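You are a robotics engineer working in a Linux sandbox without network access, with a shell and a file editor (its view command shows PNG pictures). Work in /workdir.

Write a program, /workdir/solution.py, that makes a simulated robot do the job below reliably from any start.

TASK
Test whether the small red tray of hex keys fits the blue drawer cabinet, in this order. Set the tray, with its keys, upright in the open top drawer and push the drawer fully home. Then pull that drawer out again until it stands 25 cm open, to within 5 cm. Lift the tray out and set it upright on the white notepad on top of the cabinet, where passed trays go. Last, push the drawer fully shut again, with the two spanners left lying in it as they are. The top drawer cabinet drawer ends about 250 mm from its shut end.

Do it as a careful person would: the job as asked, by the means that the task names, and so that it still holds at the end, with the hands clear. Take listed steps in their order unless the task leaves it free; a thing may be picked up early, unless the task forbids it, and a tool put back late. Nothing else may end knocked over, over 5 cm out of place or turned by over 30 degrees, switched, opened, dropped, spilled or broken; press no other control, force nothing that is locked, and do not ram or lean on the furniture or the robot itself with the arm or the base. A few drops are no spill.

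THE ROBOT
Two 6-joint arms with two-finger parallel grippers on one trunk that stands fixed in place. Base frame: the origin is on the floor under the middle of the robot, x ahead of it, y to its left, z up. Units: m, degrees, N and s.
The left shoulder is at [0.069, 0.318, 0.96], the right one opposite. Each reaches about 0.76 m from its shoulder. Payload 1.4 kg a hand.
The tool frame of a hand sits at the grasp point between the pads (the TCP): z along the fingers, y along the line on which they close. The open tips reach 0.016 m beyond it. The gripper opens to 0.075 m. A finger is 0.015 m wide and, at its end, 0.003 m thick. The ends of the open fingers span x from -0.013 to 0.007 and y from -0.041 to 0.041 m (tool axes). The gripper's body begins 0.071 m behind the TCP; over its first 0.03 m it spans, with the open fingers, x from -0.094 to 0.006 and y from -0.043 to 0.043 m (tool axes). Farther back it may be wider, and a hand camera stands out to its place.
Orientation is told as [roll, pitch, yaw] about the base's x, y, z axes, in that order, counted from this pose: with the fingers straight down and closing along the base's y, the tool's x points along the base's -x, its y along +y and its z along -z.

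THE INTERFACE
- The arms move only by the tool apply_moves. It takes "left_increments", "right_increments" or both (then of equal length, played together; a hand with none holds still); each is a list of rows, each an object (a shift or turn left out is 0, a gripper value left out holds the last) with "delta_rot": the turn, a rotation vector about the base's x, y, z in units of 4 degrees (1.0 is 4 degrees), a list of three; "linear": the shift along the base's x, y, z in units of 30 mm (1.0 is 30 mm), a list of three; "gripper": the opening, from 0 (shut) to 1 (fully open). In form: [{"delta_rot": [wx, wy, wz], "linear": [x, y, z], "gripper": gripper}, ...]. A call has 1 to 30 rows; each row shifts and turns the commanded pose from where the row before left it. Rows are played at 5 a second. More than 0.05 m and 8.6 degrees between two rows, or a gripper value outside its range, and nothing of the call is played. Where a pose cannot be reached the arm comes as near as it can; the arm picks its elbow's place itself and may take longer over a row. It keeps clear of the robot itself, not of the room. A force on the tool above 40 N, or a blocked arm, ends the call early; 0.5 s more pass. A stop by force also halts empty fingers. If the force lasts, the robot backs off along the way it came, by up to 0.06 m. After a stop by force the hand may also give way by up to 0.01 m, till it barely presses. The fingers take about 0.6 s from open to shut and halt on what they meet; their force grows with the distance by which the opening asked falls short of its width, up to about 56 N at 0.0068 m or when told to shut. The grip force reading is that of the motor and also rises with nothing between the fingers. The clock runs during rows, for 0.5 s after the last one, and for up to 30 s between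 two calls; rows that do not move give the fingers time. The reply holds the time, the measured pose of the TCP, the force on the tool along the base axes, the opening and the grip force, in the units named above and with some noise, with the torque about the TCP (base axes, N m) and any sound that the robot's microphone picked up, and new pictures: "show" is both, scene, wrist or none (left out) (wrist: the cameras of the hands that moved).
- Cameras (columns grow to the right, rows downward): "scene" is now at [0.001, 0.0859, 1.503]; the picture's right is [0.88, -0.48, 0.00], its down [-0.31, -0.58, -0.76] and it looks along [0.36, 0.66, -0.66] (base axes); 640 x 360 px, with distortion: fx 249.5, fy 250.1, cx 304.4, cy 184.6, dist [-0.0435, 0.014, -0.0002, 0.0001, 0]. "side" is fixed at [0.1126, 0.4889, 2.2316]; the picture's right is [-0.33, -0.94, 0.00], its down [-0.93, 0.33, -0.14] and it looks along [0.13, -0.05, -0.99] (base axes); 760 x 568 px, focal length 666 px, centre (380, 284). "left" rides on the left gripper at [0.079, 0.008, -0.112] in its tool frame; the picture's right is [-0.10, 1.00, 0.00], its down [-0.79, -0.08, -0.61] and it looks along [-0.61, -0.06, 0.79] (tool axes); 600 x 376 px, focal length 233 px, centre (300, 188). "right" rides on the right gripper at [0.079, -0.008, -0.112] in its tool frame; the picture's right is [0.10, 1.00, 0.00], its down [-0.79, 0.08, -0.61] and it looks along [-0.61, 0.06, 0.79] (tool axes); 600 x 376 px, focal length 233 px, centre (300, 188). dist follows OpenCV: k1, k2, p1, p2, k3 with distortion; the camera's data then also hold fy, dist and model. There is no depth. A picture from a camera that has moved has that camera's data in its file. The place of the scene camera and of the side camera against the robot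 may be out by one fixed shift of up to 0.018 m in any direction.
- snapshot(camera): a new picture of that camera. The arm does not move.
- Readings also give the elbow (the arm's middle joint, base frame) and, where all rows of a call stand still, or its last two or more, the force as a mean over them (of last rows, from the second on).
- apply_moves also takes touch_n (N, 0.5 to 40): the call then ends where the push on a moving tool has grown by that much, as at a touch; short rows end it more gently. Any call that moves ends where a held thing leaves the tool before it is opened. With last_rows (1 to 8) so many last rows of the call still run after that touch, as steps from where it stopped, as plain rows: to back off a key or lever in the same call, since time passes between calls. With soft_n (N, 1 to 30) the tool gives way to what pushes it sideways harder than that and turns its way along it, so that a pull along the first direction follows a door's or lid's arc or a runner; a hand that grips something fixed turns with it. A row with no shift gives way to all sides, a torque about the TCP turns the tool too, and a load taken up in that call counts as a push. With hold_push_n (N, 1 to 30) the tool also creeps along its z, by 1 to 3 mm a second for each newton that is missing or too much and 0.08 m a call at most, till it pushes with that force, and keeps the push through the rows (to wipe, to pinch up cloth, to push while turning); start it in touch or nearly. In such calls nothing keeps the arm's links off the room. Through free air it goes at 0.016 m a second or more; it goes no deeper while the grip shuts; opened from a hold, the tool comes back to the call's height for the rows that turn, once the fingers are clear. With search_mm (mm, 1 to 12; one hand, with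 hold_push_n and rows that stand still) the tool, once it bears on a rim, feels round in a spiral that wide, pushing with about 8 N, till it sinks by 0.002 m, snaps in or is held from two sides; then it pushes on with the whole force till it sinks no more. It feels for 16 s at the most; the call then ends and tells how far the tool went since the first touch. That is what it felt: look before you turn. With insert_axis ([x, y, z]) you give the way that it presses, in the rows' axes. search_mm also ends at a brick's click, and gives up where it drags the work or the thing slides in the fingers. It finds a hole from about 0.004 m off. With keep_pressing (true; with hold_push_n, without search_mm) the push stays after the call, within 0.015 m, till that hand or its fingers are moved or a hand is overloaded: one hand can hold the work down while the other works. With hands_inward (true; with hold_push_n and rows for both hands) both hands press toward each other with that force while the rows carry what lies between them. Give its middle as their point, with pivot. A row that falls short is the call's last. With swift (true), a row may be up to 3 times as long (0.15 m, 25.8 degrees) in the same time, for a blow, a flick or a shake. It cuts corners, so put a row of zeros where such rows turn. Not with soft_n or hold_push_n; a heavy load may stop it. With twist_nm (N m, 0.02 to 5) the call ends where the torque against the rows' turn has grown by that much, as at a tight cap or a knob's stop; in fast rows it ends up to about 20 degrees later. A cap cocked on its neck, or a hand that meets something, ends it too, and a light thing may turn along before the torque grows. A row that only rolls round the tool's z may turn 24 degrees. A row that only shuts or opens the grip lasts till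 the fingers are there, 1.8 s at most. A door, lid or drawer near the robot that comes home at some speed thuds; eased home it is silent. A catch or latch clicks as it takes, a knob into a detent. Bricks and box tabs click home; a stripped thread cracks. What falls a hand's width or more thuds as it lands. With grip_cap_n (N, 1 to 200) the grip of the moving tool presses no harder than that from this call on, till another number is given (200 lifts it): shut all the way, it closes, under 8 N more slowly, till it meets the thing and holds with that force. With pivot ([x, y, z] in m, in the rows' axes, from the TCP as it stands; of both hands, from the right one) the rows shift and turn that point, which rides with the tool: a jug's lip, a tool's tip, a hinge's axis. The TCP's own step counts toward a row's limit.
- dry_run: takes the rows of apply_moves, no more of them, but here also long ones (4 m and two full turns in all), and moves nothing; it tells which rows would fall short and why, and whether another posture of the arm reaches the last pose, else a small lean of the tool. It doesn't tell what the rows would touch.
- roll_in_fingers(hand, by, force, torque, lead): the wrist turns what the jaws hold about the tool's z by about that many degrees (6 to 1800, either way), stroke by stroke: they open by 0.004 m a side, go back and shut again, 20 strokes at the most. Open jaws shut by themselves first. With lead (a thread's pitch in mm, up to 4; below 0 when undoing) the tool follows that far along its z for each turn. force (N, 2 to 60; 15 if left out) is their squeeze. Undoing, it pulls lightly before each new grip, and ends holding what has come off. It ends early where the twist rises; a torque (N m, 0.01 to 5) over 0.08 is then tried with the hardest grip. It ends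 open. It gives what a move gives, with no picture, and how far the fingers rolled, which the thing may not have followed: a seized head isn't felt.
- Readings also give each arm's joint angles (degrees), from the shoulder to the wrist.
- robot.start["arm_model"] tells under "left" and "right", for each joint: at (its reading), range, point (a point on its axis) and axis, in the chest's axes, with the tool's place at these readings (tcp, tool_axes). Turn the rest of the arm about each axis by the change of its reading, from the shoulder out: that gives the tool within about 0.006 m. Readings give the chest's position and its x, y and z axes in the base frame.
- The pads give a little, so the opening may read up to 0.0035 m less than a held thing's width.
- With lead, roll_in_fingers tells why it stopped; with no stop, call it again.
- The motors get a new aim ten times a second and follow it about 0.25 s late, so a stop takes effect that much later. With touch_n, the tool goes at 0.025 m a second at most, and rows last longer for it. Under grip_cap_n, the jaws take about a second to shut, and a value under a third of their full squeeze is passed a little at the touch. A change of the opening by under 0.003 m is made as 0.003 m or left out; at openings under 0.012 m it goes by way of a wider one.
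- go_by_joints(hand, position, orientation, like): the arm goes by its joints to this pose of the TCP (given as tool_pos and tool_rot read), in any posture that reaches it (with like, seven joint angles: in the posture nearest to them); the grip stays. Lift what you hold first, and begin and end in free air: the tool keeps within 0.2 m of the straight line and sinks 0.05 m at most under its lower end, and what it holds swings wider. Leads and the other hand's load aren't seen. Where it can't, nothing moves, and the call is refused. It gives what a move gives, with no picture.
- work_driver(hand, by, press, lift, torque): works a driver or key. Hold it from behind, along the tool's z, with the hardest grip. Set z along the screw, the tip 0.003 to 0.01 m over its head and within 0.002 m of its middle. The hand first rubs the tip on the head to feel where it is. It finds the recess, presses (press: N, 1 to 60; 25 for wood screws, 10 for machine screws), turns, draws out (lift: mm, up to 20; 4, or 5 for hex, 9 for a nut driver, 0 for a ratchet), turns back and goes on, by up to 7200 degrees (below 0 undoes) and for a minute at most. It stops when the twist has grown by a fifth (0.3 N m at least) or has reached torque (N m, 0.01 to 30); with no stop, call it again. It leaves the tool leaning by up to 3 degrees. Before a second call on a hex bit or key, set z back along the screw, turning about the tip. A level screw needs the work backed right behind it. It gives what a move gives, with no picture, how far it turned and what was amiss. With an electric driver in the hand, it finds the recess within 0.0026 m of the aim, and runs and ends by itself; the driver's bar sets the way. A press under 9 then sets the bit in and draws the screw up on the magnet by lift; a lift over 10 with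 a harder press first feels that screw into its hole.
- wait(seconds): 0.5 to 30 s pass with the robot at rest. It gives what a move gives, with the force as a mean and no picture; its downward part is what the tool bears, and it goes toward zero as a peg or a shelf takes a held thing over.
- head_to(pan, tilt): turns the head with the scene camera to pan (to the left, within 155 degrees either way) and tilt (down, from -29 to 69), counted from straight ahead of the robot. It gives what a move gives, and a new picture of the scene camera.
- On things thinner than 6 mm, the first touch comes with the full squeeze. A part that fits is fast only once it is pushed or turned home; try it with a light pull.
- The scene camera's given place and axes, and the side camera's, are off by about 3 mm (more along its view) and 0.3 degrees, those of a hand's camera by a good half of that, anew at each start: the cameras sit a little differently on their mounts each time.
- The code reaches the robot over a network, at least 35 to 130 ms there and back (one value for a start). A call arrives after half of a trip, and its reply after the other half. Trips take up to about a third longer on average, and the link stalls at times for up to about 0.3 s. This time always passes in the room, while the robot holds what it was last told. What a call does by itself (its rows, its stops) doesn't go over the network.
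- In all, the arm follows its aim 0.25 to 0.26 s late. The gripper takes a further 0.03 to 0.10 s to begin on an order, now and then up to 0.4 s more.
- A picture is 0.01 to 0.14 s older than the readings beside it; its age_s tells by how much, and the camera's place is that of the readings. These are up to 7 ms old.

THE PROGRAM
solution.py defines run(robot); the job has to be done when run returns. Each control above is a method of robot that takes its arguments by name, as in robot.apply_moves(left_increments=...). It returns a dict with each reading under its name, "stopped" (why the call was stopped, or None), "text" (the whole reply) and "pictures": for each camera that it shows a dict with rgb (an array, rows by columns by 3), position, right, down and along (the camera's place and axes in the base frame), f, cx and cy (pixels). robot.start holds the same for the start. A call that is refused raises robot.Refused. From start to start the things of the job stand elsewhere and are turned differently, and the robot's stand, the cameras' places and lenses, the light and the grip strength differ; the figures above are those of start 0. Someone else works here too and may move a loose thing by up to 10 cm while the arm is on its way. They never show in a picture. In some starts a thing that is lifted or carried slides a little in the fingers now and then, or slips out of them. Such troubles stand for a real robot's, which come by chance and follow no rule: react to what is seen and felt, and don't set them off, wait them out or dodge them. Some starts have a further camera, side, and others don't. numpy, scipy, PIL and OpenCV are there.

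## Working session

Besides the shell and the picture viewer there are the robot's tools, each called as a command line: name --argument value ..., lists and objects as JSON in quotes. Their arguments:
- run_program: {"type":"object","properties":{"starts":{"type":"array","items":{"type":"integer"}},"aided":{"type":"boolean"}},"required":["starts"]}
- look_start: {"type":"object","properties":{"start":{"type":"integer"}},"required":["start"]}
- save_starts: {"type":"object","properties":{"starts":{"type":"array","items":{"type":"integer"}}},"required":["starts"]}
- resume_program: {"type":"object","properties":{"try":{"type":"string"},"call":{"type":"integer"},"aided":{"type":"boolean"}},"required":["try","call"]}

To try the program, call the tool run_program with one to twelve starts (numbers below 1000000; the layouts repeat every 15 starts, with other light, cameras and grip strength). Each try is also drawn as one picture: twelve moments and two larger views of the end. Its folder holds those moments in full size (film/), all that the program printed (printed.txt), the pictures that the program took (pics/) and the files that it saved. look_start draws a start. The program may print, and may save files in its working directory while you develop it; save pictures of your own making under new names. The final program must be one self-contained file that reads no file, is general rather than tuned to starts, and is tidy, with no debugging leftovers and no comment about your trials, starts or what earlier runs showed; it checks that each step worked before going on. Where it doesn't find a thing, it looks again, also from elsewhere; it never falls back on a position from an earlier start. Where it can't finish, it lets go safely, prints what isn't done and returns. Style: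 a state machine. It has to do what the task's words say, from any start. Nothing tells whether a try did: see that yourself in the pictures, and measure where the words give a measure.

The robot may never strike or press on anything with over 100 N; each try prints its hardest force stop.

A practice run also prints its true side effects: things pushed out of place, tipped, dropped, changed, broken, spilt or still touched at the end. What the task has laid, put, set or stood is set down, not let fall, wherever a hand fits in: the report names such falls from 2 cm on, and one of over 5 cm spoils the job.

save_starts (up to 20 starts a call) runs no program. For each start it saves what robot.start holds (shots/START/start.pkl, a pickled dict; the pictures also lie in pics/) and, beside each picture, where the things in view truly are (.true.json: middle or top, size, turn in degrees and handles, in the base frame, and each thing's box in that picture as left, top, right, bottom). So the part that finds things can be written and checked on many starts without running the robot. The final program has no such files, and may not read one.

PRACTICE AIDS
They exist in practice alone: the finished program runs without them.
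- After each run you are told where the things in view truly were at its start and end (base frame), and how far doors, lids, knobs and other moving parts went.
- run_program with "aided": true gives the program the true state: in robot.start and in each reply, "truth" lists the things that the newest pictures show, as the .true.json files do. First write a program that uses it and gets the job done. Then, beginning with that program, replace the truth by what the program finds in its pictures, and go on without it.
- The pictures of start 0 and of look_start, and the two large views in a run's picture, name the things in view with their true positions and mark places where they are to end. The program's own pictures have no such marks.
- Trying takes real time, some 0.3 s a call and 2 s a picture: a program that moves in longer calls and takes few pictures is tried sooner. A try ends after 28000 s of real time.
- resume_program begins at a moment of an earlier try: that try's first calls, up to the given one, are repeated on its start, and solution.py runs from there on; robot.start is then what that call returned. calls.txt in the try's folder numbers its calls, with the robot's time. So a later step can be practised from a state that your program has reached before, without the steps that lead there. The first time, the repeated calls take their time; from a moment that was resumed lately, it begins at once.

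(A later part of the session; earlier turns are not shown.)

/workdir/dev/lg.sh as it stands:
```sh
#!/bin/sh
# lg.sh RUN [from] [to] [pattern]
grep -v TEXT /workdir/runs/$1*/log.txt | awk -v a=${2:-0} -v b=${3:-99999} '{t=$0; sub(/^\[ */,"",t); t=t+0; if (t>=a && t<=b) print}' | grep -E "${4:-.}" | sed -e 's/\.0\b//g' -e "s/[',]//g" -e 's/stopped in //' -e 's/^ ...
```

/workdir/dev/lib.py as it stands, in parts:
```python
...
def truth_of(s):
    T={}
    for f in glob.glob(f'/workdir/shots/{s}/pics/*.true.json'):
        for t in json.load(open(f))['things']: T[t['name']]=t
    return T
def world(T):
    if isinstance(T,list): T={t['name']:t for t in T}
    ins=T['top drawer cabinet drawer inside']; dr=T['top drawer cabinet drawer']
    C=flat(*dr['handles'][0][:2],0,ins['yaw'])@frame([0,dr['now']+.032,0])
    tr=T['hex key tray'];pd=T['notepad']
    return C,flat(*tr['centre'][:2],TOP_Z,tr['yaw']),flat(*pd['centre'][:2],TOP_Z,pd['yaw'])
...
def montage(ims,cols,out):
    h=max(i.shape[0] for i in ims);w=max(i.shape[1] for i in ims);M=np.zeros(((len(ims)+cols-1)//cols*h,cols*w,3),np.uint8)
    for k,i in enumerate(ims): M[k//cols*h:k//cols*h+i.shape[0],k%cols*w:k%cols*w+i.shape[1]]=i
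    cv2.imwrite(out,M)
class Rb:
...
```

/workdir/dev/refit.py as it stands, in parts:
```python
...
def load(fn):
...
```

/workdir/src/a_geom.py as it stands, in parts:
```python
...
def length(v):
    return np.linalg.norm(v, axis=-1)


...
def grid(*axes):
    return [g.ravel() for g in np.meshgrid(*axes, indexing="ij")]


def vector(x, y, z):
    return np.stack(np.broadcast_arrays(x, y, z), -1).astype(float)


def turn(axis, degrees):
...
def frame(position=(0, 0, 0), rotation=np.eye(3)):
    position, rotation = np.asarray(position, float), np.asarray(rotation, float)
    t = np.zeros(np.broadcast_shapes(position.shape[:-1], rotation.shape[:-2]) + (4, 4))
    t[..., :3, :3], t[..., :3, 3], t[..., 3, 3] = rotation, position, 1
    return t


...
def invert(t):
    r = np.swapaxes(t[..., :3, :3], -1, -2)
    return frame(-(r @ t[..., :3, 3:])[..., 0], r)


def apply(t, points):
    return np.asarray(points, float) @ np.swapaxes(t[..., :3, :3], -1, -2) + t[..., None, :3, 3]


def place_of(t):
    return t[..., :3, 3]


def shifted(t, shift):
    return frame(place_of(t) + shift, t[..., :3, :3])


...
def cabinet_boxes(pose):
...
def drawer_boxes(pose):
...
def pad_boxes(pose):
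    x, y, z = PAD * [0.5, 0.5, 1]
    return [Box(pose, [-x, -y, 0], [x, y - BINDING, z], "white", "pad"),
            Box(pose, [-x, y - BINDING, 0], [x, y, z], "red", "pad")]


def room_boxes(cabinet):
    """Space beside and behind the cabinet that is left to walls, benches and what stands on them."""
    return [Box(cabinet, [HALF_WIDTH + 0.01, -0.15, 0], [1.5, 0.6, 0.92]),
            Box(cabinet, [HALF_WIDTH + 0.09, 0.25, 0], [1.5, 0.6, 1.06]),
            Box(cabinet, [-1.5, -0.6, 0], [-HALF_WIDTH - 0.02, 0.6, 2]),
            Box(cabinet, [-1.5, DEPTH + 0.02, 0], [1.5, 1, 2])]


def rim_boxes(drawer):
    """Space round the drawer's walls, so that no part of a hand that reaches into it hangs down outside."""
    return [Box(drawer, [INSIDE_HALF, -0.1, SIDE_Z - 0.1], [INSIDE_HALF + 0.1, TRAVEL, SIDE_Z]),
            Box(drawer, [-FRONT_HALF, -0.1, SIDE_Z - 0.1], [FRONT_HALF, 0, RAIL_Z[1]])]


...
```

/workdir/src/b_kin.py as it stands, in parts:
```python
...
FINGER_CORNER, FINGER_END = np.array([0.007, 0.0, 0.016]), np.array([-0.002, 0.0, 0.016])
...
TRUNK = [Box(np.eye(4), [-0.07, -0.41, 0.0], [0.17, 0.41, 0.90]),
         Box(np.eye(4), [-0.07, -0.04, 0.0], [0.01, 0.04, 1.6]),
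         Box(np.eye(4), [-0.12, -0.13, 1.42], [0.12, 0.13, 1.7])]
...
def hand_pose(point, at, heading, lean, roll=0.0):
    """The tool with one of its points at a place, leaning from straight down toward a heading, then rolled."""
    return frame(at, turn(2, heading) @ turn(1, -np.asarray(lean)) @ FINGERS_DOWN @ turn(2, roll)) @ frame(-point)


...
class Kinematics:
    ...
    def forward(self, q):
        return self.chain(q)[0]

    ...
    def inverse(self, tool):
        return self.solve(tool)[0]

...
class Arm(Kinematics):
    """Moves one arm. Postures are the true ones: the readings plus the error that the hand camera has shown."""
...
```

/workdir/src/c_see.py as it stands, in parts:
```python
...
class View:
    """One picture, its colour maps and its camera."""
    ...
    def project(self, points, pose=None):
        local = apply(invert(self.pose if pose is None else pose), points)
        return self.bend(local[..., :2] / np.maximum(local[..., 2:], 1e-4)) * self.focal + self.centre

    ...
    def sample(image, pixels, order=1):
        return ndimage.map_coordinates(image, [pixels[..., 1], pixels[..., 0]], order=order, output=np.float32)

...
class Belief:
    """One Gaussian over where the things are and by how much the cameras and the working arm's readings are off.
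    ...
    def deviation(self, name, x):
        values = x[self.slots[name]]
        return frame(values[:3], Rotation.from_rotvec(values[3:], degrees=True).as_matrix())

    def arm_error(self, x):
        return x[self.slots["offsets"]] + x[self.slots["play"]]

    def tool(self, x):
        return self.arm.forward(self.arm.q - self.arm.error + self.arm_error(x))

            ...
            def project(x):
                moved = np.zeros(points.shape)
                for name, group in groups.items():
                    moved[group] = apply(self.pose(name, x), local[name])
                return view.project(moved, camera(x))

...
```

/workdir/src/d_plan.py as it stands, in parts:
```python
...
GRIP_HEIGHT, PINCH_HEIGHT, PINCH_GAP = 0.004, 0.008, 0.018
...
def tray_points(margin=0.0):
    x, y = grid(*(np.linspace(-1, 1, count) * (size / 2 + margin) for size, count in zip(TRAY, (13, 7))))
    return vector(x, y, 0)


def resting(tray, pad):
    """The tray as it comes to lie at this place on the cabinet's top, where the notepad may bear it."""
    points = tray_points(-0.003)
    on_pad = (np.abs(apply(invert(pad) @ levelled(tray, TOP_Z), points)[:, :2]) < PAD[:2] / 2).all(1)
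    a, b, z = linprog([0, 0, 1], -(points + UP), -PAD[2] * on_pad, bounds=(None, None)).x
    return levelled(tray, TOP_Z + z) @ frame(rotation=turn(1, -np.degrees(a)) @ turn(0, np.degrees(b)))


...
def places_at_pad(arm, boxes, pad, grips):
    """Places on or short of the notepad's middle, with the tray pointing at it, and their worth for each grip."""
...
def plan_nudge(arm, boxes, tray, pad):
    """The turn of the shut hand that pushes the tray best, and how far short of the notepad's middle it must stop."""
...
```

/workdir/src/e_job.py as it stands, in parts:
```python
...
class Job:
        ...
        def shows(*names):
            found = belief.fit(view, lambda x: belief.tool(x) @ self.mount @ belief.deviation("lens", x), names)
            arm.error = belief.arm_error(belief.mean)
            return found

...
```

```bash
cd /workdir && W=240 dev/lg.sh 014_start31 0 130 | cut -c1-240 | head -90
```

```text
[0] >> fold 
[3] #1 l n12 tip [389.9 302.9 968.6] lag [1.6 0 -0.9] F [-4 0.3 -2.4] gap 0.0751 q [0 24 74 82 -0 0] 
[8.4] #2 l n24 tip [169.5 428.3 1060.1] lag [-0.7 0.3 -2.3] F [-0.2 0.1 1] gap 0.0751 q [50 -46 115 70 0 -0] 
[11.6] #3 r n13 tip [300.6 -300.4 978] lag [0.3 -0.2 3.2] F [0 -0.6 -2.2] gap 0.0751 q [-0 4 98 78 -0 -0] 
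[16.8] #4 r n23 tip [167.9 -430 1058.6] lag [-0.4 0.2 -0.8] F [1.2 0.8 1] gap 0.0751 q [-50 -46 115 70 -0 -0] 
[16.8] >> look 
[21.9] #7 r n5 tip [563.6 -120.2 1056] lag [-0.3 1.8 0.9] F [-0 -0.3 -0.1] gap 0.0751 q [-40 -45 115 70 0 0] 
[23] fit005 S [tray] {cab: 0.99 dra: 0.96 pad: 1 tra: 1} tray [255.3 136.5 960] y-0 t0 err[0 1 -0] -0 T0 | pad [36.6 195 960] y-34 t0 err[-2 0 -0] 1 T0 | open 249.5 (250) 
[23] >> stow tray [255.3 136.5 960] y-0 t0 err[0 1 -0] -0 T0 | pad [36.6 195 960] y-34 t0 err[-2 0 -0] 1 T0 | open 249.5 (250)
[23] >> take 
[28.8] #9 r n4 tip [562.6 -118 1056] lag [-0.3 1.7 0.9] F [-0.3 -0.6 -0.1] gap 0.0751 q [-40 -45 115 70 0 0] 
[34] #10 r n23 tip [283.6 136.2 1011.6] lag [-4.2 1.3 -2.3] F [3 -4.9 -2.6] gap 0.0751 q [-21 38 50 65 -44 -55] 
[34] fit006 W [tray] {cab: 0.99 dra: 1 pad: 0.98 tra: 0.99} tray [255.1 134.8 960] y-0 t0 err[-0 -1 -0] -0 T0 | pad [36.6 195 960] y-34 t0 err[-2 0 0] 1 T0 | open 249.3 (250) dq [0.2 1.2 -0.9 1.7 -1.8 0.2]
[36.8] #12 r n6 tip [265.1 134.5 985.3] lag [-1.4 -1 5.5] F [-0.9 7 2.1] gap 0.0751 q [-19 36 60 56 -44 -52] 
[36.8] fit007 W [tray] {cab: 0.99 dra: 0.53 pad: 1 tra: 1} tray [254.9 134.9 960] y-0 t0.1 err[-0 -1 -0] -0 T0 | pad [36.6 194.9 960] y-34 t0 err[-2 0 0] 1 T0 | open 249.3 (250) dq [0.1 1.2 -0.8 1.9 -1.6 -0]
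[39] #14 r n3 tip [264 133.4 985.7] lag [-1.2 0.4 7.5] F [-1.1 4.3 0.4] gap 0.0751 q [-18 35 61 56 -43 -52] 
[39] fit008 W [tray] {cab: 1 dra: 0.93 pad: 0.95 tra: 0.99} tray [254.9 134.7 960] y-0 t0.1 err[-0 -1 -0] -0 T0 | pad [36.5 194.8 960] y-34 t0 err[-2 0 0] 1 T0 | open 249.2 (250) dq [0.1 1.2 -0.8 1.8 -1.7 0.1]
[41.7] #16 r n6 tip [255.9 133.8 964.3] lag [-1.9 0.3 -6.8] F [2 -1.1 1.3] gap 0.0751 q [-18 36 66 49 -43 -51] 
[41.7] fit009 W [tray] {cab: 0.99 pad: 1 tra: 1} tray [255.3 133.9 960] y0 t0.1 err[0 -2 -0] 0 T0 | pad [36.5 194.8 960] y-34 t0 err[-2 0 0] 1 T0 | open 249.2 (250) dq [0.2 1.1 -0.9 1.9 -1.6 0]
[44.2] #18 r n4 tip [255.8 134.4 965.2] lag [-1.7 -0.2 -6.7] F [1.1 -2.7 0.4] gap 0.0628 q [-18 35 66 49 -43 -50] 
[44.2] >> hold_over 
[47.2] #20 r n5 tip [256.1 135.3 992.7] lag [-2.7 -0.6 -2.6] F [0.2 -2.5 -1] gap 0 q [-18 37 57 57 -42 -51] 
[47.2] !! TROUBLE hold_over the right arm was stopped: row 5 (right hand): the held thing left the tool; the commanded pose is now the measured one
[47.2] !! TROUBLE stow the right arm was stopped: row 5 (right hand): the held thing left the tool; the commanded pose is now the measured one
[47.2] >> let_go tray [255.4 135.2 987.4] y-0 t0.6 err[1 1 27] -0 T0 | pad [36.5 194.8 960] y-34 t0 err[-2 0 0] 1 T0 | open 249.2 (250)
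[49.4] #21 r n8 tip [279.2 135.6 1008.8] lag [0.9 -0.8 9.8] F [-1 0.4 -2.2] gap 0 q [-20 36 54 64 -43 -54] 
[49.4] >> look 
[55] #22 r n25 tip [590 -109 1058.1] lag [1 -1.3 -1.5] F [-1.3 0.7 2.2] gap 0 q [-50 -46 115 70 -0 -0] 
[56.1] fit013 S [tray] {cab: 0.99 dra: 0.96 pad: 1 tra: 1} tray [254.2 134.3 960] y0 t0 err[-0 1 -0] 0 T0 | pad [36.7 194.8 960] y-34 t0 err[-2 0 -0] 1 T0 | open 249.4 (250) 
[56.1] >> stow tray [254.2 134.3 960] y0 t0 err[-0 1 -0] 0 T0 | pad [36.7 194.8 960] y-34 t0 err[-2 0 -0] 1 T0 | open 249.4 (250)
[56.1] >> take 
[62.4] #24 r n4 tip [590 -109.8 1057.2] lag [0.5 -0.3 -0.6] F [-1.5 0.1 1.6] gap 0.0749 q [-50 -46 115 70 0 0] 
[68] #25 r n25 tip [281.6 134.4 1011.4] lag [-3.5 1.1 -2] F [2.1 -6.3 -2.5] gap 0.0749 q [-21 35 55 63 -44 -55] 
[68] fit014 W [tray] {cab: 1 dra: 1 pad: 1 tra: 0.98} tray [254.1 132.9 960] y0 t0.1 err[-0 -1 0] 0 T0 | pad [36.7 194.8 960] y-34 t0 err[-2 0 -0] 1 T0 | open 249.3 (250) dq [0.1 1.1 -0.8 1.9 -1.9 0]
[70.7] #27 r n6 tip [263.1 132.9 985.9] lag [-0.8 -0.3 -4.7] F [-1.2 5.9 3.6] gap 0.0749 q [-18 35 61 56 -44 -52] 
[70.7] fit015 W [tray] {cab: 1 dra: 0.8 pad: 0.95 tra: 1} tray [254 133 960] y0 t0.1 err[-1 -1 0] 0 T0 | pad [36.6 194.8 960] y-34 t0 err[-2 0 -0] 1 T0 | open 249.2 (250) dq [0.1 1.1 -0.7 1.9 -1.7 -0]
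[73.3] #29 r n6 tip [254.8 132.9 964.6] lag [-1.6 -0.5 -7.2] F [0.7 0.1 2.1] gap 0.0749 q [-17 36 65 50 -43 -51] 
[73.3] fit016 W [tray] {cab: 1 pad: 0.99 tra: 1} tray [254.5 132.2 960] y0 t0.1 err[-0 -2 0] 0 T0 | pad [36.6 194.7 960] y-34 t0 err[-2 0 -0] 1 T0 | open 249.2 (250) dq [0.1 1 -0.8 2 -1.6 0]
[75.8] #31 r n4 tip [253.9 133.7 962.5] lag [-0.8 -1.3 -4.2] F [-1.3 2.5 1.7] gap 0.063 q [-17 36 66 49 -43 -51] 
[75.8] >> hold_over 
[77.6] #32 r n6 tip [255.6 130.3 990.7] lag [-2.5 1.3 2.1] F [2.3 -6 -2.8] gap 0.063 q [-17 36 58 58 -42 -51] 
[78.8] #33 r n3 tip [254.8 135.6 994.9] lag [-2.8 1.4 2.6] F [2.9 -7.3 -4] gap 0.063 q [-17 37 56 58 -42 -51] 
[78.8] fit017 W [tray] {cab: 1 dra: 1 pad: 0.93 tra: 1} tray [252.6 133.8 991.4] y-0 t0.3 err[-1 -1 -1] -0 T0 | pad [36.5 194.7 960] y-34 t0 err[-2 0 -0] 1 T0 | open 249.2 (250) dq [0.2 1.2 -0.8 1.9 -1.9 -0]
[78.8] >> hold_over 
[83.6] #35 r n16 tip [157.6 22.1 989.2] lag [-2.7 -0.4 12] F [-2.5 3.2 0.1] gap 0.063 q [4 20 85 28 -20 -18] 
[87.4] #36 r n16 tip [60.5 -84.8 994.1] lag [-4.4 0.3 5] F [5 -1.3 -2.5] gap 0.063 q [27 25 79 26 9 8] 
[87.4] fit018 W [tray] {cab: 1 dra: 0.95 pad: 0.84 tra: 0.99} tray [61.9 -80 987.6] y-30 t1.8 err[-1 -2 -0] -1 T2 | pad [36.5 194.8 960] y-34 t0 err[-2 0 -0] 1 T0 | open 249.2 (250) dq [-0.4 1.2 -0.9 3.4 -2.3 -1.8]
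[87.4] >> set_down 
[87.4] >> hold_over 
[92] #38 r n15 tip [55.7 -83.5 862.5] lag [-3.8 -0.4 -0.8] F [-0.1 0.5 1.1] gap 0.063 q [27 33 98 0 9 8] 
[92] fit019 W [tray] {cab: 0.91 dra: 0.78 tra: 1} tray [54.6 -82.6 860.3] y-31 t0.3 err[-1 -3 0] -1 T0 | pad [36.4 194.8 960] y-34 t0 err[-2 0 -0] 1 T0 | open 249.2 (250) dq [-0.6 1.2 -0.9 3.4 -2.5 -1.4]
[96.4] #40 r n14 tip [53.3 -85 839.7] lag [-1.7 -0.7 -6] F [1 0.1 1.8] gap 0.063 q [27 35 100 -6 8 8] 
[98] #41 r n4 tip [51.6 -84.3 840.3] lag [-0.3 -1.3 -6.7] F [2.3 -0.5 1.2] gap 0.0751 q [27 35 101 -7 8 7] 
[101.2] #42 r n13 tip [74.4 -96.5 886.1] lag [2.6 -2.7 3.1] F [-4.1 2 -1.3] gap 0.0751 q [27 26 105 -1 9 8] 
[101.2] >> look 
[105.1] #43 r n16 tip [275.2 -34.5 1039.3] lag [3.7 -0.2 -1.6] F [-0.9 0.5 1.7] gap 0.0751 q [8 -10 107 35 7 6] 
[108.9] #44 r n16 tip [554.6 -109.5 1059] lag [0.5 -1.9 -2.4] F [-3.3 0.6 1.4] gap 0.0751 q [-40 -45 115 70 -0 -0] 
[109.9] fit023 S [tray] {cab: 0.99 dra: 0.97 pad: 1 tra: 1} tray [52.3 -80.7 837] y151 t0 err[-1 -0 -0] 1 T0 | pad [36.6 194.8 960] y-34 t0 err[-2 0 -0] 1 T0 | open 249.4 (250) 
[109.9] >> push tray [52.3 -80.7 837] y151 t0 err[-1 -0 -0] 1 T0 | pad [36.6 194.8 960] y-34 t0 err[-2 0 -0] 1 T0 | open 249.4 (250)
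[115.3] #46 r n4 tip [554.8 -110.4 1058.5] lag [-0.1 -0.6 -1.9] F [-1.6 0.1 1.7] gap 0 q [-41 -45 115 70 -1 -1] 
[121.1] #47 r n26 tip [159.1 68.5 1122.6] lag [-2.8 0.3 -0.7] F [5 -1.4 -1.7] gap 0 q [22 19 83 9 44 -52] 
[126.9] #48 r n26 tip [-23 -303.4 920.3] lag [1.1 -0.5 -7.9] F [4.1 1.4 3.2] gap 0 q [66 72 59 -41 76 -89] 
[126.9] fit024 W [] {cab: 0.97 dra: 0.97} tray [52.3 -80.7 837] y151 t0 err[-1 -0 -0] 1 T0 | pad [36.6 194.8 960] y-34 t0 err[-2 0 -0] 1 T0 | open 249.4 (250) dq [-0.8 0.8 -0.5 2.8 -2.8 -2.2]
[128.9] #50 r n3 tip [-22.6 -300.9 913.2] lag [1.2 -1.7 -5.4] F [6.5 3.7 2.8] gap 0 q [66 73 60 -42 76 -90] 
[128.9] fit025 W [] {cab: 1 dra: 0.95} tray [52.2 -80.7 837] y151 t0 err[-1 -0 -0] 1 T0 | pad [36.6 194.8 960] y-34 t0 err[-2 0 -0] 1 T0 | open 249.4 (250) dq [-0.9 0.8 -0.4 2.6 -3.1 -2.1]
```

```bash
cd /workdir && cat dev/t_plan.py && python - <<'E'
import pickle,json,glob,numpy as np
for s in range(30):
    try: st=pickle.load(open(f'shots/{s}/start.pkl','rb'))
    except Exception as e: continue
    T={}
    for f in glob.glob(f'shots/{s}/pics/*.true.json'):
        j=json.load(open(f))
        for t in (j if isinstance(j,list) else j.get('things',j)): T[t['name']]=t
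    if 'notepad' not in T or s>=15: continue
    p=np.array(T['notepad']['centre'][:2]); tr=np.array(T['hex key tray']['centre'][:2])
    B=[np.add(st['arm_model'][k]['point'][0],st['chest position'])[:2] for k in('left','right')]
    print(s,[round(float(np.linalg.norm(p-b)),3) for b in B],[round(float(np.linalg.norm(tr-b)),3) for b in B], T['notepad']['yaw'])
E
grep -n "pad" runs/012_start7/log.txt | grep -E "fit|>>" | cut -c1-230 | awk 'NR%4==1' | head -20
```

```text
exec(open('/workdir/dev/lib.py').read())
np.set_printoptions(precision=3,suppress=True,linewidth=220)
def gd(g):
    z=g[:3,2];p=apply(g,[FINGER_CORNER])[0];return f'({abs(p[0]):.3f} L{np.degrees(np.arccos(-z[2])):.0f})'
ims=[];maps={}
for s in [0,2,3,4,7,9]:
    f=pickle.load(open(f'runs/008_start{s}/parked.pkl','rb'));b=Belief();b.mean,b.cov,b.anchors=f['mean'],f['cov'],f['anchors']
    v=View(f['pic']);v.pose=b.head_camera(v.pose,b.mean);D=b.pose('drawer')
    cl=clutter_map(v,D,b.boxes('cabinet','drawer'));maps[s]=(cl,D)
    C,tray,pad=world(truth_of(s));c=b.pose('cabinet')
    print(s,'tray',diff(invert(c)@b.pose('tray'),invert(C)@tray,180).round(1),'pad',diff(invert(c)@b.pose('pad'),invert(C)@pad).round(1),'open',-(invert(c)@D)[1,3].round(4))
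X,Y=np.meshgrid(np.arange(-.3,.3,.002),np.arange(.26,0,-.002))
for s in [int(a) for a in sys.argv[1:]] or [0,1,2,3,4,5,6,7,8,9,10,11,12,14]:
    st=pickle.load(open(f'shots/{s}/start.pkl','rb'));C,tray,pad=world(truth_of(s));t0=time.time()
    a=min((Arm(Rb(st),k) for k in('left','right')),key=lambda a:length(a.base-place_of(tray)))
    pad=shifted(pad,float(os.environ.get('FAR',0))*unit((place_of(pad)-a.base)*[1,1,0]))
    a.error=np.array([0,.7,0,1.5,0,0])
    D=C@frame([0,-.25,0]);fixed=cabinet_boxes(C)+room_boxes(C)+TRUNK+pad_boxes(pad);boxes=fixed+drawer_boxes(D)+rim_boxes(D)
    loc=lambda T:np.r_[place_of(invert(C)@T)[:2],round(yaw_of(invert(C)@T))]
    cl,D0=maps.get(s,maps[4]);clutter=lambda P:cl(apply(D0@invert(D),P))
    out=f'{s:2d} D{length((place_of(pad)-a.base)[:2]):.3f} '
    p=plan_stowing(a,boxes,tray,D,clutter)
    if p is None:
        p=plan_turning(a,boxes,tray,lambda g:np.where(on_bare_top(g,C,pad),0,np.inf))
        if p is None: print(out,'NO TURN');continue
        out+=f'TURN {gd(p[0])} {loc(tray)}->{loc(p[1])} ';tray=p[1]
        p=plan_stowing(a,boxes,tray,D,clutter)
    if p is None: print(out,'NO STOW');continue
    out+=f'stow {gd(p[0])} {loc(p[1])} '
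    im=cv2.cvtColor(np.uint8(np.clip(clutter(apply(D,vector(X,Y,0).reshape(-1,3))).reshape(X.shape)*400,0,255)),cv2.COLOR_GRAY2BGR)
    for q in apply(invert(D)@p[1],tray_points()): cv2.circle(im,(int((q[0]+.3)/.002),int((.26-q[1])/.002)),1,(0,0,255))
    cv2.putText(im,str(s),(3,14),0,.5,(0,255,0));ims.append(im)
    p=plan_passing(a,boxes,p[1],pad)
    if p is None: print(out,'NO PASS');continue
    short=length((place_of(p[1])-place_of(pad))[:2]);out+=f'pass {gd(p[0])} short {short:.3f} '
    try: R,sh=plan_nudge(a,boxes,resting(p[1],pad),pad);out+=f'({sh:.3f}) '
    except Trouble: R=None
    out+='nudge '+('NONE' if R is None else gd(frame(rotation=R)))
    print(out,'%.1fs'%(time.time()-t0))
montage(ims,4,'dev/z.png')
import resource;print('maxrss MB',resource.getrusage(resource.RUSAGE_SELF).ru_maxrss/1024)
0 [0.642, 1.219] [0.538, 1.055] -91.0
1 [0.909, 0.715] [0.851, 0.524] -170.0
2 [0.837, 0.639] [0.824, 0.467] 101.0
3 [0.964, 0.76] [0.819, 0.505] 174.0
4 [0.952, 0.713] [0.934, 0.593] -37.0
5 [0.841, 0.724] [0.764, 0.509] -167.0
6 [0.962, 0.76] [0.877, 0.512] -60.0
7 [0.911, 0.723] [0.924, 0.585] 54.0
8 [0.886, 0.665] [0.766, 0.489] -42.0
9 [1.249, 0.763] [1.137, 0.577] 151.0
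10 [0.936, 0.651] [0.837, 0.513] -43.0
11 [1.025, 0.7] [0.89, 0.557] -138.0
12 [1.001, 0.721] [0.906, 0.537] -104.0
14 [1.025, 0.736] [0.877, 0.546] -48.0
8:[  22.2]   fit005 S ['tray'] {'cab': 0.99, 'dra': 0.98, 'pad': 1.0, 'tra': 1.0} tray [255.7, 111.6, 960.0] y-1 t0.0 err[0.0, 3.0, -0.0] -1 T0 | pad [27.2, 95.1, 960.0] y-171 t0.0 err[-1.0, -1.0, -0.0] 0 T0 | open 250.1 (250.0) 
20:[  39.7]   fit008 W ['tray'] {'cab': 0.93, 'pad': 0.97, 'tra': 0.99} tray [257.1, 111.8, 960.0] y0 t0.1 err[2.0, 3.0, -0.0] 0 T0 | pad [27.3, 95.7, 960.0] y-171 t0.0 err[-1.0, 0.0, -0.0] 0 T0 | open 249.9 (250.0) dq [-0.5, 0.4,
36:[  78.9]   fit014 W ['tray'] {'cab': 0.98, 'dra': 0.99, 'pad': 0.99, 'tra': 0.99} tray [240.9, 97.5, 960.0] y164 t0.0 err[1.0, -1.0, 0.0] 0 T0 | pad [27.1, 95.1, 960.0] y-171 t0.0 err[-1.0, -0.0, 0.0] -0 T0 | open 249.7 (250.0)
51:[  99.8]   fit018 W ['tray'] {'cab': 1.0, 'dra': 0.99, 'pad': 1.0, 'tra': 1.0} tray [48.7, -85.1, 990.8] y170 t0.3 err[-1.0, -1.0, -0.0] -0 T1 | pad [27.0, 95.4, 960.0] y-171 t0.0 err[-1.0, -0.0, 0.0] -0 T0 | open 249.2 (250.0)
66:[ 138.2]   fit024 W [] {'cab': 1.0, 'dra': 1.0} tray [46.1, -80.6, 837.0] y170 t0.0 err[-1.0, 1.0, 0.0] -0 T0 | pad [27.3, 95.3, 960.0] y-171 t0.0 err[-1.0, -0.0, -0.0] -0 T0 | open 249.4 (250.0) dq [0.4, 0.4, -0.4, -0.5, 2.0, 
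82:[ 180.4]   fit030 W [] {'cab': 1.0, 'dra': 1.0} pad [-4.3, 167.9, 960.0] y-171 t0.0 err[-1.0, 1.0, 0.0] 0 T0 | open -0.5 (0.3) dq [0.5, 0.1, -0.3, 0.1, 1.7, 2.6]
101:[ 219.6]   fit038 S ['tray'] {'cab': 0.99, 'dra': 0.97, 'pad': 1.0, 'tra': 1.0} tray [46.2, -87.6, 837.0] y170 t0.0 err[-0.0, 1.0, 0.0] -0 T0 | pad [-4.4, 168.0, 960.0] y-171 t0.0 err[-1.0, 1.0, 0.0] 0 T0 | open 256.3 (256.8) 
111:[ 227.6] >> pass_tray tray [46.3, -87.7, 837.0] y170 t0.0 err[-0.0, 1.0, 0.0] -0 T0 | pad [-4.4, 167.9, 960.0] y-171 t0.0 err[-1.0, 1.0, 0.0] 0 T0 | open 256.4 (256.8)
124:[ 235.6] >> let_go tray [46.2, -87.7, 837.0] y170 t0.0 err[-0.0, 1.0, 0.0] -0 T0 | pad [-4.4, 167.9, 960.0] y-171 t0.0 err[-1.0, 1.0, 0.0] 0 T0 | open 256.4 (256.8)
137:[ 251.9]   fit054 S ['tray'] {'cab': 0.99, 'dra': 0.97, 'pad': 1.0, 'tra': 1.0} tray [46.2, -87.7, 837.0] y170 t0.0 err[-0.0, 1.0, 0.0] -0 T0 | pad [-4.4, 167.9, 960.0] y-171 t0.0 err[-1.0, 1.0, 0.0] 0 T0 | open 256.5 (256.8) 
147:[ 260.0] >> pass_tray tray [46.2, -87.7, 837.0] y170 t0.0 err[-0.0, 1.0, 0.0] -0 T0 | pad [-4.4, 167.8, 960.0] y-171 t0.0 err[-1.0, 1.0, -0.0] 0 T0 | open 256.5 (256.8)
```

View /workdir/runs/014_start39/film.png

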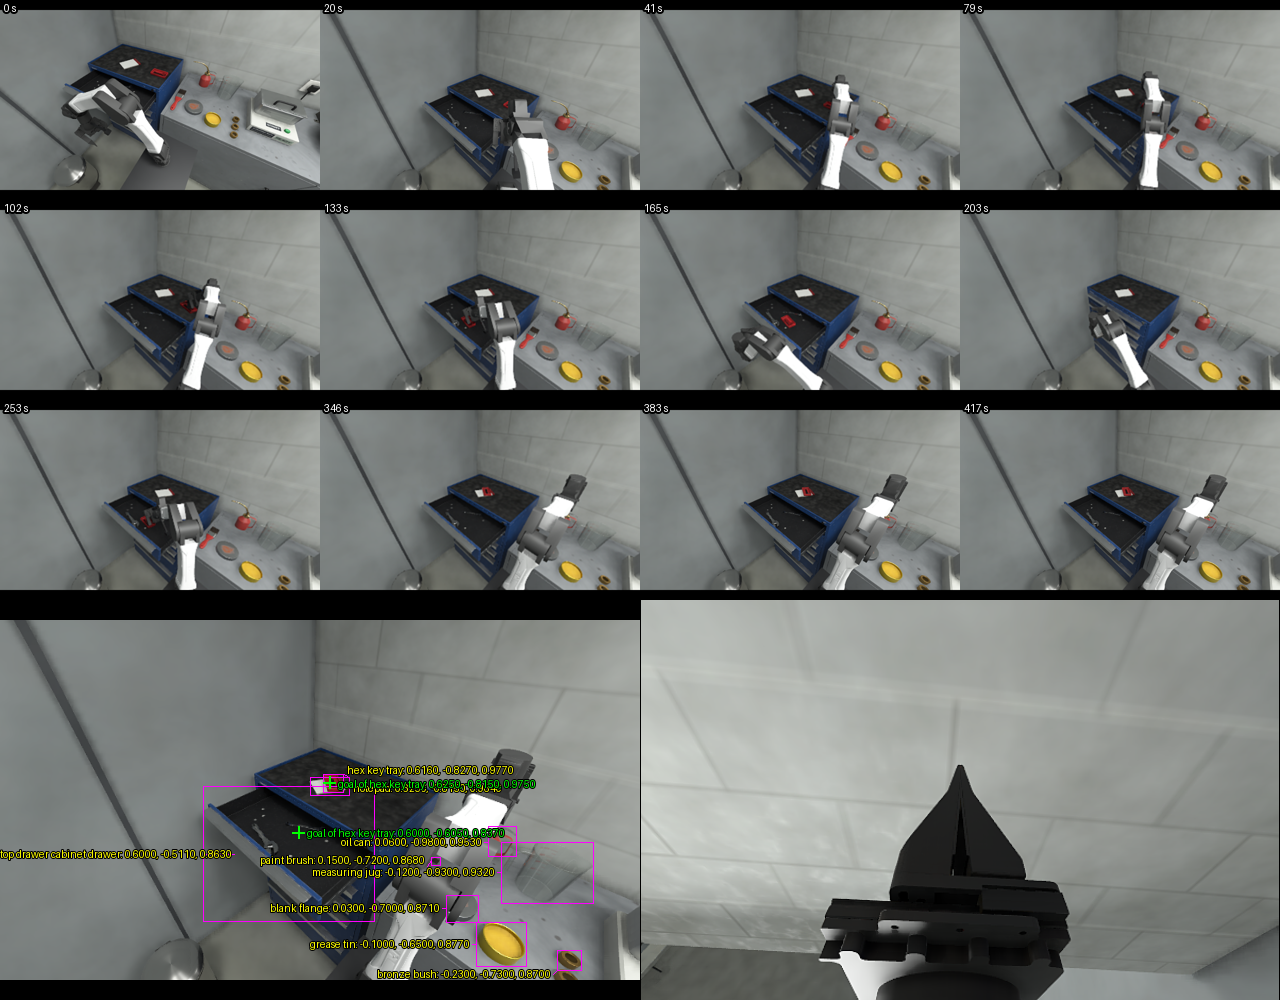

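```bash
cd /workdir && cat dev/lib.py | head -40; grep -h "TROUBLE" runs/01[234]_*/log.txt | sed 's/^\[[^]]*\]//' | sort | uniq -c | sort -rn | head -20; for r in 012_start14 013_start7 014_start31; do grep -B6 -m1 "held thing" runs/$r/log.txt | grep -v TEXT | cut -c1-150; echo; done
```

```text
import sys,pickle,glob,json,time,os
exec(''.join(open(f).read() for f in sorted(glob.glob('/workdir/src/*.py'))))
np.set_printoptions(precision=1,suppress=True,linewidth=220)
def truth_of(s):
    T={}
    for f in glob.glob(f'/workdir/shots/{s}/pics/*.true.json'):
        for t in json.load(open(f))['things']: T[t['name']]=t
    return T
def world(T):
    if isinstance(T,list): T={t['name']:t for t in T}
    ins=T['top drawer cabinet drawer inside']; dr=T['top drawer cabinet drawer']
    C=flat(*dr['handles'][0][:2],0,ins['yaw'])@frame([0,dr['now']+.032,0])
    tr=T['hex key tray'];pd=T['notepad']
    return C,flat(*tr['centre'][:2],TOP_Z,tr['yaw']),flat(*pd['centre'][:2],TOP_Z,pd['yaw'])
def draw(view,rgb,boxes,gamma=.7,s=1):
    im=(255*(rgb[...,::-1]/255.)**gamma).astype(np.uint8).copy()
    im[(cv2.morphologyEx(view.hidden,cv2.MORPH_GRADIENT,np.ones((2,2),np.uint8))>0)]=(255,128,0)
    im=cv2.resize(im,None,fx=s,fy=s,interpolation=cv2.INTER_CUBIC)
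    P,parts,col,N=outline(view,boxes)
    for p,c in zip(view.project(P),col):
        cv2.circle(im,tuple(np.round((p+.5)*s-.5).astype(int)),0,{'red':(0,255,0),'white':(255,0,255),'blue':(0,255,255)}[c],1)
    return im
def montage(ims,cols,out):
    h=max(i.shape[0] for i in ims);w=max(i.shape[1] for i in ims);M=np.zeros(((len(ims)+cols-1)//cols*h,cols*w,3),np.uint8)
    for k,i in enumerate(ims): M[k//cols*h:k//cols*h+i.shape[0],k%cols*w:k%cols*w+i.shape[1]]=i
    cv2.imwrite(out,M)
class Rb:
    def __init__(s,start): s.start=start
def diff(A,B,per=360):
    D=invert(B)@A; return np.r_[place_of(D)*1000,wrap(yaw_of(D),per)]
     13  !! TROUBLE turn_tray the tray is out of reach
     13  !! TROUBLE pass_tray the tray is out of reach
      6  !! TROUBLE take the hand's camera does not show the tray as expected
      6  !! TROUBLE stow the hand's camera does not show the tray as expected
      1  !! TROUBLE stow the right arm was stopped: stopped in row 5 (right hand): the held thing left the tool; the commanded pose is now the measured one
      1  !! TROUBLE stow the right arm was stopped: stopped in row 3 (right hand): the held thing left the tool; the commanded pose is now the measured one
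      1  !! TROUBLE stow the right arm was stopped: stopped in row 11 (right hand): the held thing left the tool; the commanded pose is now the measured one
      1  !! TROUBLE look the pad and the tray cannot be seen
      1  !! TROUBLE hold_over the right arm was stopped: stopped in row 5 (right hand): the held thing left the tool; the commanded pose is now the measured one
      1  !! TROUBLE hold_over the right arm was stopped: stopped in row 3 (right hand): the held thing left the tool; the commanded pose is now the measured one
      1  !! TROUBLE hold_over the right arm was stopped: stopped in row 11 (right hand): the held thing left the tool; the commanded pose is now the measured one
[ 204.1]   fit034 W ['tray'] {'cab': 0.19, 'pad': 0.6, 'tra': 0.99} tray [253.0, 161.1, 960.2] y1 t0.2 err[-2.0, -2.0, 0.0] 1 T0 | pad [143.0, 320.1, 
[ 206.3]     #59 r n4 tip [275.8, 159.9, 963.4] lag [-2.9, 0.3, 8.2] F [-0.3, -2.0, 0.2] gap 0.0636 q [-22.0, 43.0, 52.0, 61.0, -45.0, -58.0]  
[ 206.3] >> hold_over 
[ 208.1]     #60 r n6 tip [275.0, 159.3, 990.3] lag [-3.8, 0.6, 2.0] F [2.1, -7.1, -3.6] gap 0.0636 q [-22.0, 45.0, 43.0, 68.0, -45.0, -58.0]  
[ 208.1]   fit035 W ['tray'] {'cab': 0.56, 'dra': 0.84, 'pad': 0.67, 'tra': 1.0} tray [257.2, 164.4, 992.8] y1 t1.0 err[1.0, 5.0, 5.0] 1 T0 | pad [143
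[ 208.1] >> hold_over 

[  75.2]   fit014 W ['tray'] {'cab': 0.97, 'dra': 0.99, 'pad': 0.99, 'tra': 0.99} tray [243.3, 97.8, 960.1] y164 t0.0 err[0.0, -1.0, 0.0] 0 T0 | pad [
[  78.0]     #30 r n6 tip [281.7, 85.7, 964.4] lag [-1.0, 0.8, -7.2] F [-0.7, 1.1, 2.2] gap 0.075 q [-22.0, 38.0, 63.0, 42.0, -37.0, -39.0]  
[  78.0]   fit015 W ['tray'] {'cab': 0.96, 'dra': 0.98, 'pad': 1.0, 'tra': 1.0} tray [243.0, 98.3, 960.1] y164 t0.1 err[-0.0, -0.0, 0.0] 0 T0 | pad [2
[  80.4]     #32 r n4 tip [281.5, 85.4, 964.8] lag [-1.0, 0.8, -6.9] F [2.6, -5.6, -0.2] gap 0.0628 q [-22.0, 38.0, 62.0, 43.0, -37.0, -39.0]  
[  80.4] >> hold_over 
[  82.0]     #33 r n5 tip [283.8, 85.5, 988.0] lag [-2.4, 2.8, 1.9] F [1.2, -4.7, -0.8] gap 0.0628 q [-23.0, 40.0, 53.0, 51.0, -37.0, -39.0]  

[  39.0]     #14 r n3 tip [264.0, 133.4, 985.7] lag [-1.2, 0.4, 7.5] F [-1.1, 4.3, 0.4] gap 0.0751 q [-18.0, 35.0, 61.0, 56.0, -43.0, -52.0]  
[  39.0]   fit008 W ['tray'] {'cab': 1.0, 'dra': 0.93, 'pad': 0.95, 'tra': 0.99} tray [254.9, 134.7, 960.0] y-0 t0.1 err[-0.0, -1.0, -0.0] -0 T0 | pad
[  41.7]     #16 r n6 tip [255.9, 133.8, 964.3] lag [-1.9, 0.3, -6.8] F [2.0, -1.1, 1.3] gap 0.0751 q [-18.0, 36.0, 66.0, 49.0, -43.0, -51.0]  
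[  41.7]   fit009 W ['tray'] {'cab': 0.99, 'pad': 1.0, 'tra': 1.0} tray [255.3, 133.9, 960.0] y0 t0.1 err[0.0, -2.0, -0.0] 0 T0 | pad [36.5, 194.8, 96
[  44.2]     #18 r n4 tip [255.8, 134.4, 965.2] lag [-1.7, -0.2, -6.7] F [1.1, -2.7, 0.4] gap 0.0628 q [-18.0, 35.0, 66.0, 49.0, -43.0, -50.0]  
[  44.2] >> hold_over 
```

```bash
cd /workdir && cat > dev/t_far.py <<'E'
exec(open('/workdir/dev/lib.py').read())
rng=np.random.default_rng(0)
def grips_of(leans,backs,h=GRIP_HEIGHT):
    back,lean=grid(backs,leans); return hand_pose(FINGER_CORNER,vector(-back,0,h),0,lean)
sets={'now':grips_of((43,50),(.04,)),'55':grips_of((43,50,55),(.04,)),'long':grips_of((43,50,55,60,66,72),(.04,)),'longhi':np.concatenate([grips_of((43,50),(.04,)),grips_of((55,58,62,68),(.04,),.009)]),'b48':grips_of((43,50),(.04,.048))}
tot={k:0 for k in list(sets)+['nudge','n']}
for s in [1,3,4,5,6,7,9,11,12,14]:
    st=pickle.load(open(f'shots/{s}/start.pkl','rb'));C,tray,pad0=world(truth_of(s))
    a=min((Arm(Rb(st),k) for k in('left','right')),key=lambda a:length(a.base-place_of(tray)))
    a.error=np.array([0,.7,0,1.5,0,0]);D=C@frame([0,-.25,0]);row={k:0 for k in tot}
    for i in range(24):
        ang=i*15;pad=shifted(pad0,rng.uniform(.05,.1)*turn(2,ang)[:,0])
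        loc=apply(invert(C)@pad,tray_points()*0+[[0,0,0]])[0]
        if loc[1]<.07: continue
        row['n']+=1
        boxes=cabinet_boxes(C)+room_boxes(C)+TRUNK+pad_boxes(pad)+drawer_boxes(D)+rim_boxes(D)
        if length((place_of(pad)-a.base)[:2])<.76:
            for k in row: row[k]+=k!='n'
            continue
        best=None
        for k,g in sets.items():
            goals,w=places_at_pad(a,boxes,pad,g);ok=np.isfinite(w.max());row[k]+=ok
            if ok and k=='longhi': best=goals[w.max(1).argmax()]
        if best is not None:
            try: R,sh=plan_nudge(a,boxes,resting(best,pad),pad);row['nudge']+=sh<=.03
            except Trouble: pass
    print(s,{k:int(v) for k,v in row.items()},flush=True)
    for k in tot: tot[k]+=row[k]
print(tot)
E
python dev/t_far.py
```

```text
1 {'now': 21, '55': 24, 'long': 24, 'longhi': 24, 'b48': 22, 'nudge': 24, 'n': 24}
3 {'now': 13, '55': 16, 'long': 20, 'longhi': 20, 'b48': 15, 'nudge': 18, 'n': 24}
4 {'now': 22, '55': 24, 'long': 24, 'longhi': 24, 'b48': 23, 'nudge': 24, 'n': 24}
5 {'now': 7, '55': 12, 'long': 15, 'longhi': 15, 'b48': 10, 'nudge': 14, 'n': 15}
6 {'now': 17, '55': 21, 'long': 23, 'longhi': 24, 'b48': 19, 'nudge': 18, 'n': 24}
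7 {'now': 14, '55': 15, 'long': 15, 'longhi': 15, 'b48': 14, 'nudge': 15, 'n': 15}
9 {'now': 14, '55': 16, 'long': 23, 'longhi': 22, 'b48': 15, 'nudge': 16, 'n': 24}
11 {'now': 24, '55': 24, 'long': 24, 'longhi': 24, 'b48': 24, 'nudge': 22, 'n': 24}
12 {'now': 24, '55': 24, 'long': 24, 'longhi': 24, 'b48': 24, 'nudge': 24, 'n': 24}
14 {'now': 18, '55': 22, 'long': 22, 'longhi': 23, 'b48': 19, 'nudge': 20, 'n': 24}
{'now': np.int64(174), '55': np.int64(198), 'long': np.int64(214), 'longhi': np.int64(215), 'b48': np.int64(185), 'nudge': np.int64(195), 'n': 222}
```

```bash
cd /workdir && grep -l "does not show the tray" runs/01[234]_*/log.txt; python - <<'E'
import pickle,glob,re,numpy as np
exec(open('/workdir/dev/lib.py').read())
for r in sorted(glob.glob('runs/01[34]_start*')):
    prev=None;out=[]
    fs=sorted(glob.glob(r+'/fit*.pkl'))
    for f,g in zip(fs,fs[1:]):
        a=pickle.load(open(f,'rb'))
        if not(a['holding'] and a['needed']==('tray',)): continue
        b=pickle.load(open(g,'rb'))
        if not b['holding']: continue
        d=b['mean'][12:18]-a['mean'][12:18]
        if np.linalg.norm(d[:3])>.004 or np.linalg.norm(d[3:])>3: out.append((f[-7:-4],(d*[1e3,1e3,1e3,1,1,1]).round(0).tolist()))
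    if out: print(r,out)
E
```

```text
runs/012_start11/log.txt
runs/012_start14/log.txt
```

```bash
cd /workdir && cat dev/refit.py; cat > dev/t_keys.py <<'E'
exec(open('/workdir/dev/lib.py').read())
ims=[]
for r in sorted(glob.glob('runs/014_start*'))[:12]:
    fs=sorted(glob.glob(r+'/fit*.pkl'));S=[pickle.load(open(f,'rb')) for f in fs]
    row=[]
    for a,b in zip(S,S[1:]):
        if a['needed']!=('tray',) or 'tray' not in b['anchors'] or not a['wrist'] or a['holding']!=b['holding']: continue
        if not np.allclose(a['anchors']['tray'],b['anchors']['tray']): continue
        B=Belief();B.mean,B.cov,B.anchors,B.holding=b['mean'],b['cov'],b['anchors'],b['holding']
        arm=Arm(Rb(a['start']),a['side']);err=B.arm_error(B.mean);tool=arm.forward(arm.inverse(a['read'])+err)
        v=View(a['pic']);v.hidden=a['hidden'];v.pose=tool@a['mount']@B.deviation('lens',B.mean)
        T=B.anchors['tray']@B.deviation('tray',B.mean);T=tool@T if B.holding else T
        P=apply(T,tray_points(-.012)+[0,0,.008]);px=v.project(P);ok=v.shows(px)
        x,y=grid(np.linspace(-.048,.048,40),np.linspace(-.022,.022,20));px=v.project(apply(T,vector(x,y,.007)));ok=v.shows(px)
        share=1-v.sample(v.red.astype(np.uint8),px[ok],0).mean()
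        row.append(f"{share:.2f}{'h' if B.holding else ''}")
        if len(row)==1 or len(row)==8:
            c=px.mean(0).astype(int);im=a['pic']['rgb'][...,::-1];im=np.pad(im,((80,80),(80,80),(0,0)))[c[1]:c[1]+160,c[0]:c[0]+160];ims.append(cv2.resize(im,None,fx=1.3,fy=1.3))
    print(r[-7:],' '.join(row))
montage(ims,6,'dev/z.png')
E
python dev/t_keys.py
```

```text
import re
src=''.join(open(f).read() for f in sorted(__import__('glob').glob('/workdir/src/*.py')))
exec(open('/workdir/dev/lib.py').read())
_D={}
exec(re.sub(r'(?m)^        shown = all\(shares','        _D["shares"] = shares\n        shown = all(shares',src))
def load(fn):
    f=pickle.load(open(fn,'rb'));b=Belief();b.mean,b.cov,b.anchors,b.holding=f['mean'].copy(),f['cov'].copy(),dict(f['anchors']),f['holding']
    v=View(f['pic']);v.hidden=f['hidden'];given=v.pose
    if f['side']:
        class A(Kinematics):
            q=property(lambda s:s.inverse(f['read'])+s.error)
        b.arm=A(f['start'],f['side'])
    cam=(lambda x:b.tool(x)@f['mount']@b.deviation('lens',x)) if f['wrist'] else (lambda x:b.head_camera(given,x))
    return f,b,v,cam
def sh(): return ' '.join(f'{k[:3]}{v:.2f}' for k,v in sorted(_D.pop('shares',{}).items()))
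def wrist_fits(run):
    return [int(m) for m in re.findall(r'fit(\d+) W',open(run+'/log.txt').read())]
start30 0.02 0.00 0.15 0.16 0.14 0.14 0.01h 0.02h 0.06 0.00 0.00h 0.00h
start31 0.13 0.06 0.08 0.15 0.06 0.00h 0.00h 0.04 0.00 0.00h 0.00h
start32 0.20 0.12 0.00h 0.00h 0.05 0.02 0.00h 0.00h
start33 0.16 0.05 0.00h 0.00h 0.10 0.01 0.00h 0.00h
start34 0.16 0.00 0.00 0.00 0.00 0.00 0.11 0.06 0.00h 0.00h 0.06 0.02 0.00h 0.00h
start35 0.07 0.03 0.00h 0.00h 0.07 0.02 0.00h 0.00h
start36 0.12 0.04 0.00h 0.00h 0.08 0.03 0.00h 0.00h
start37 0.13 0.00 0.00 0.00 0.09 0.04 0.00h 0.00h 0.09 0.01 0.00h 0.00h 0.00h
start38 0.18 0.07 0.00h 0.00h 0.06 0.01 0.00h 0.00h
start39 0.16 0.13 0.15 0.00 0.00 0.00 0.10 0.05 0.00h 0.00h 0.07 0.02 0.00h 0.00h
start40 0.21 0.12 0.13 0.04 0.01 0.00 0.01h 0.05h 0.04 0.01 0.00h 0.00h
start41 0.21 0.13 0.00 0.00 0.15 0.12 0.03h 0.02h 0.07 0.03 0.00h 0.00h
```

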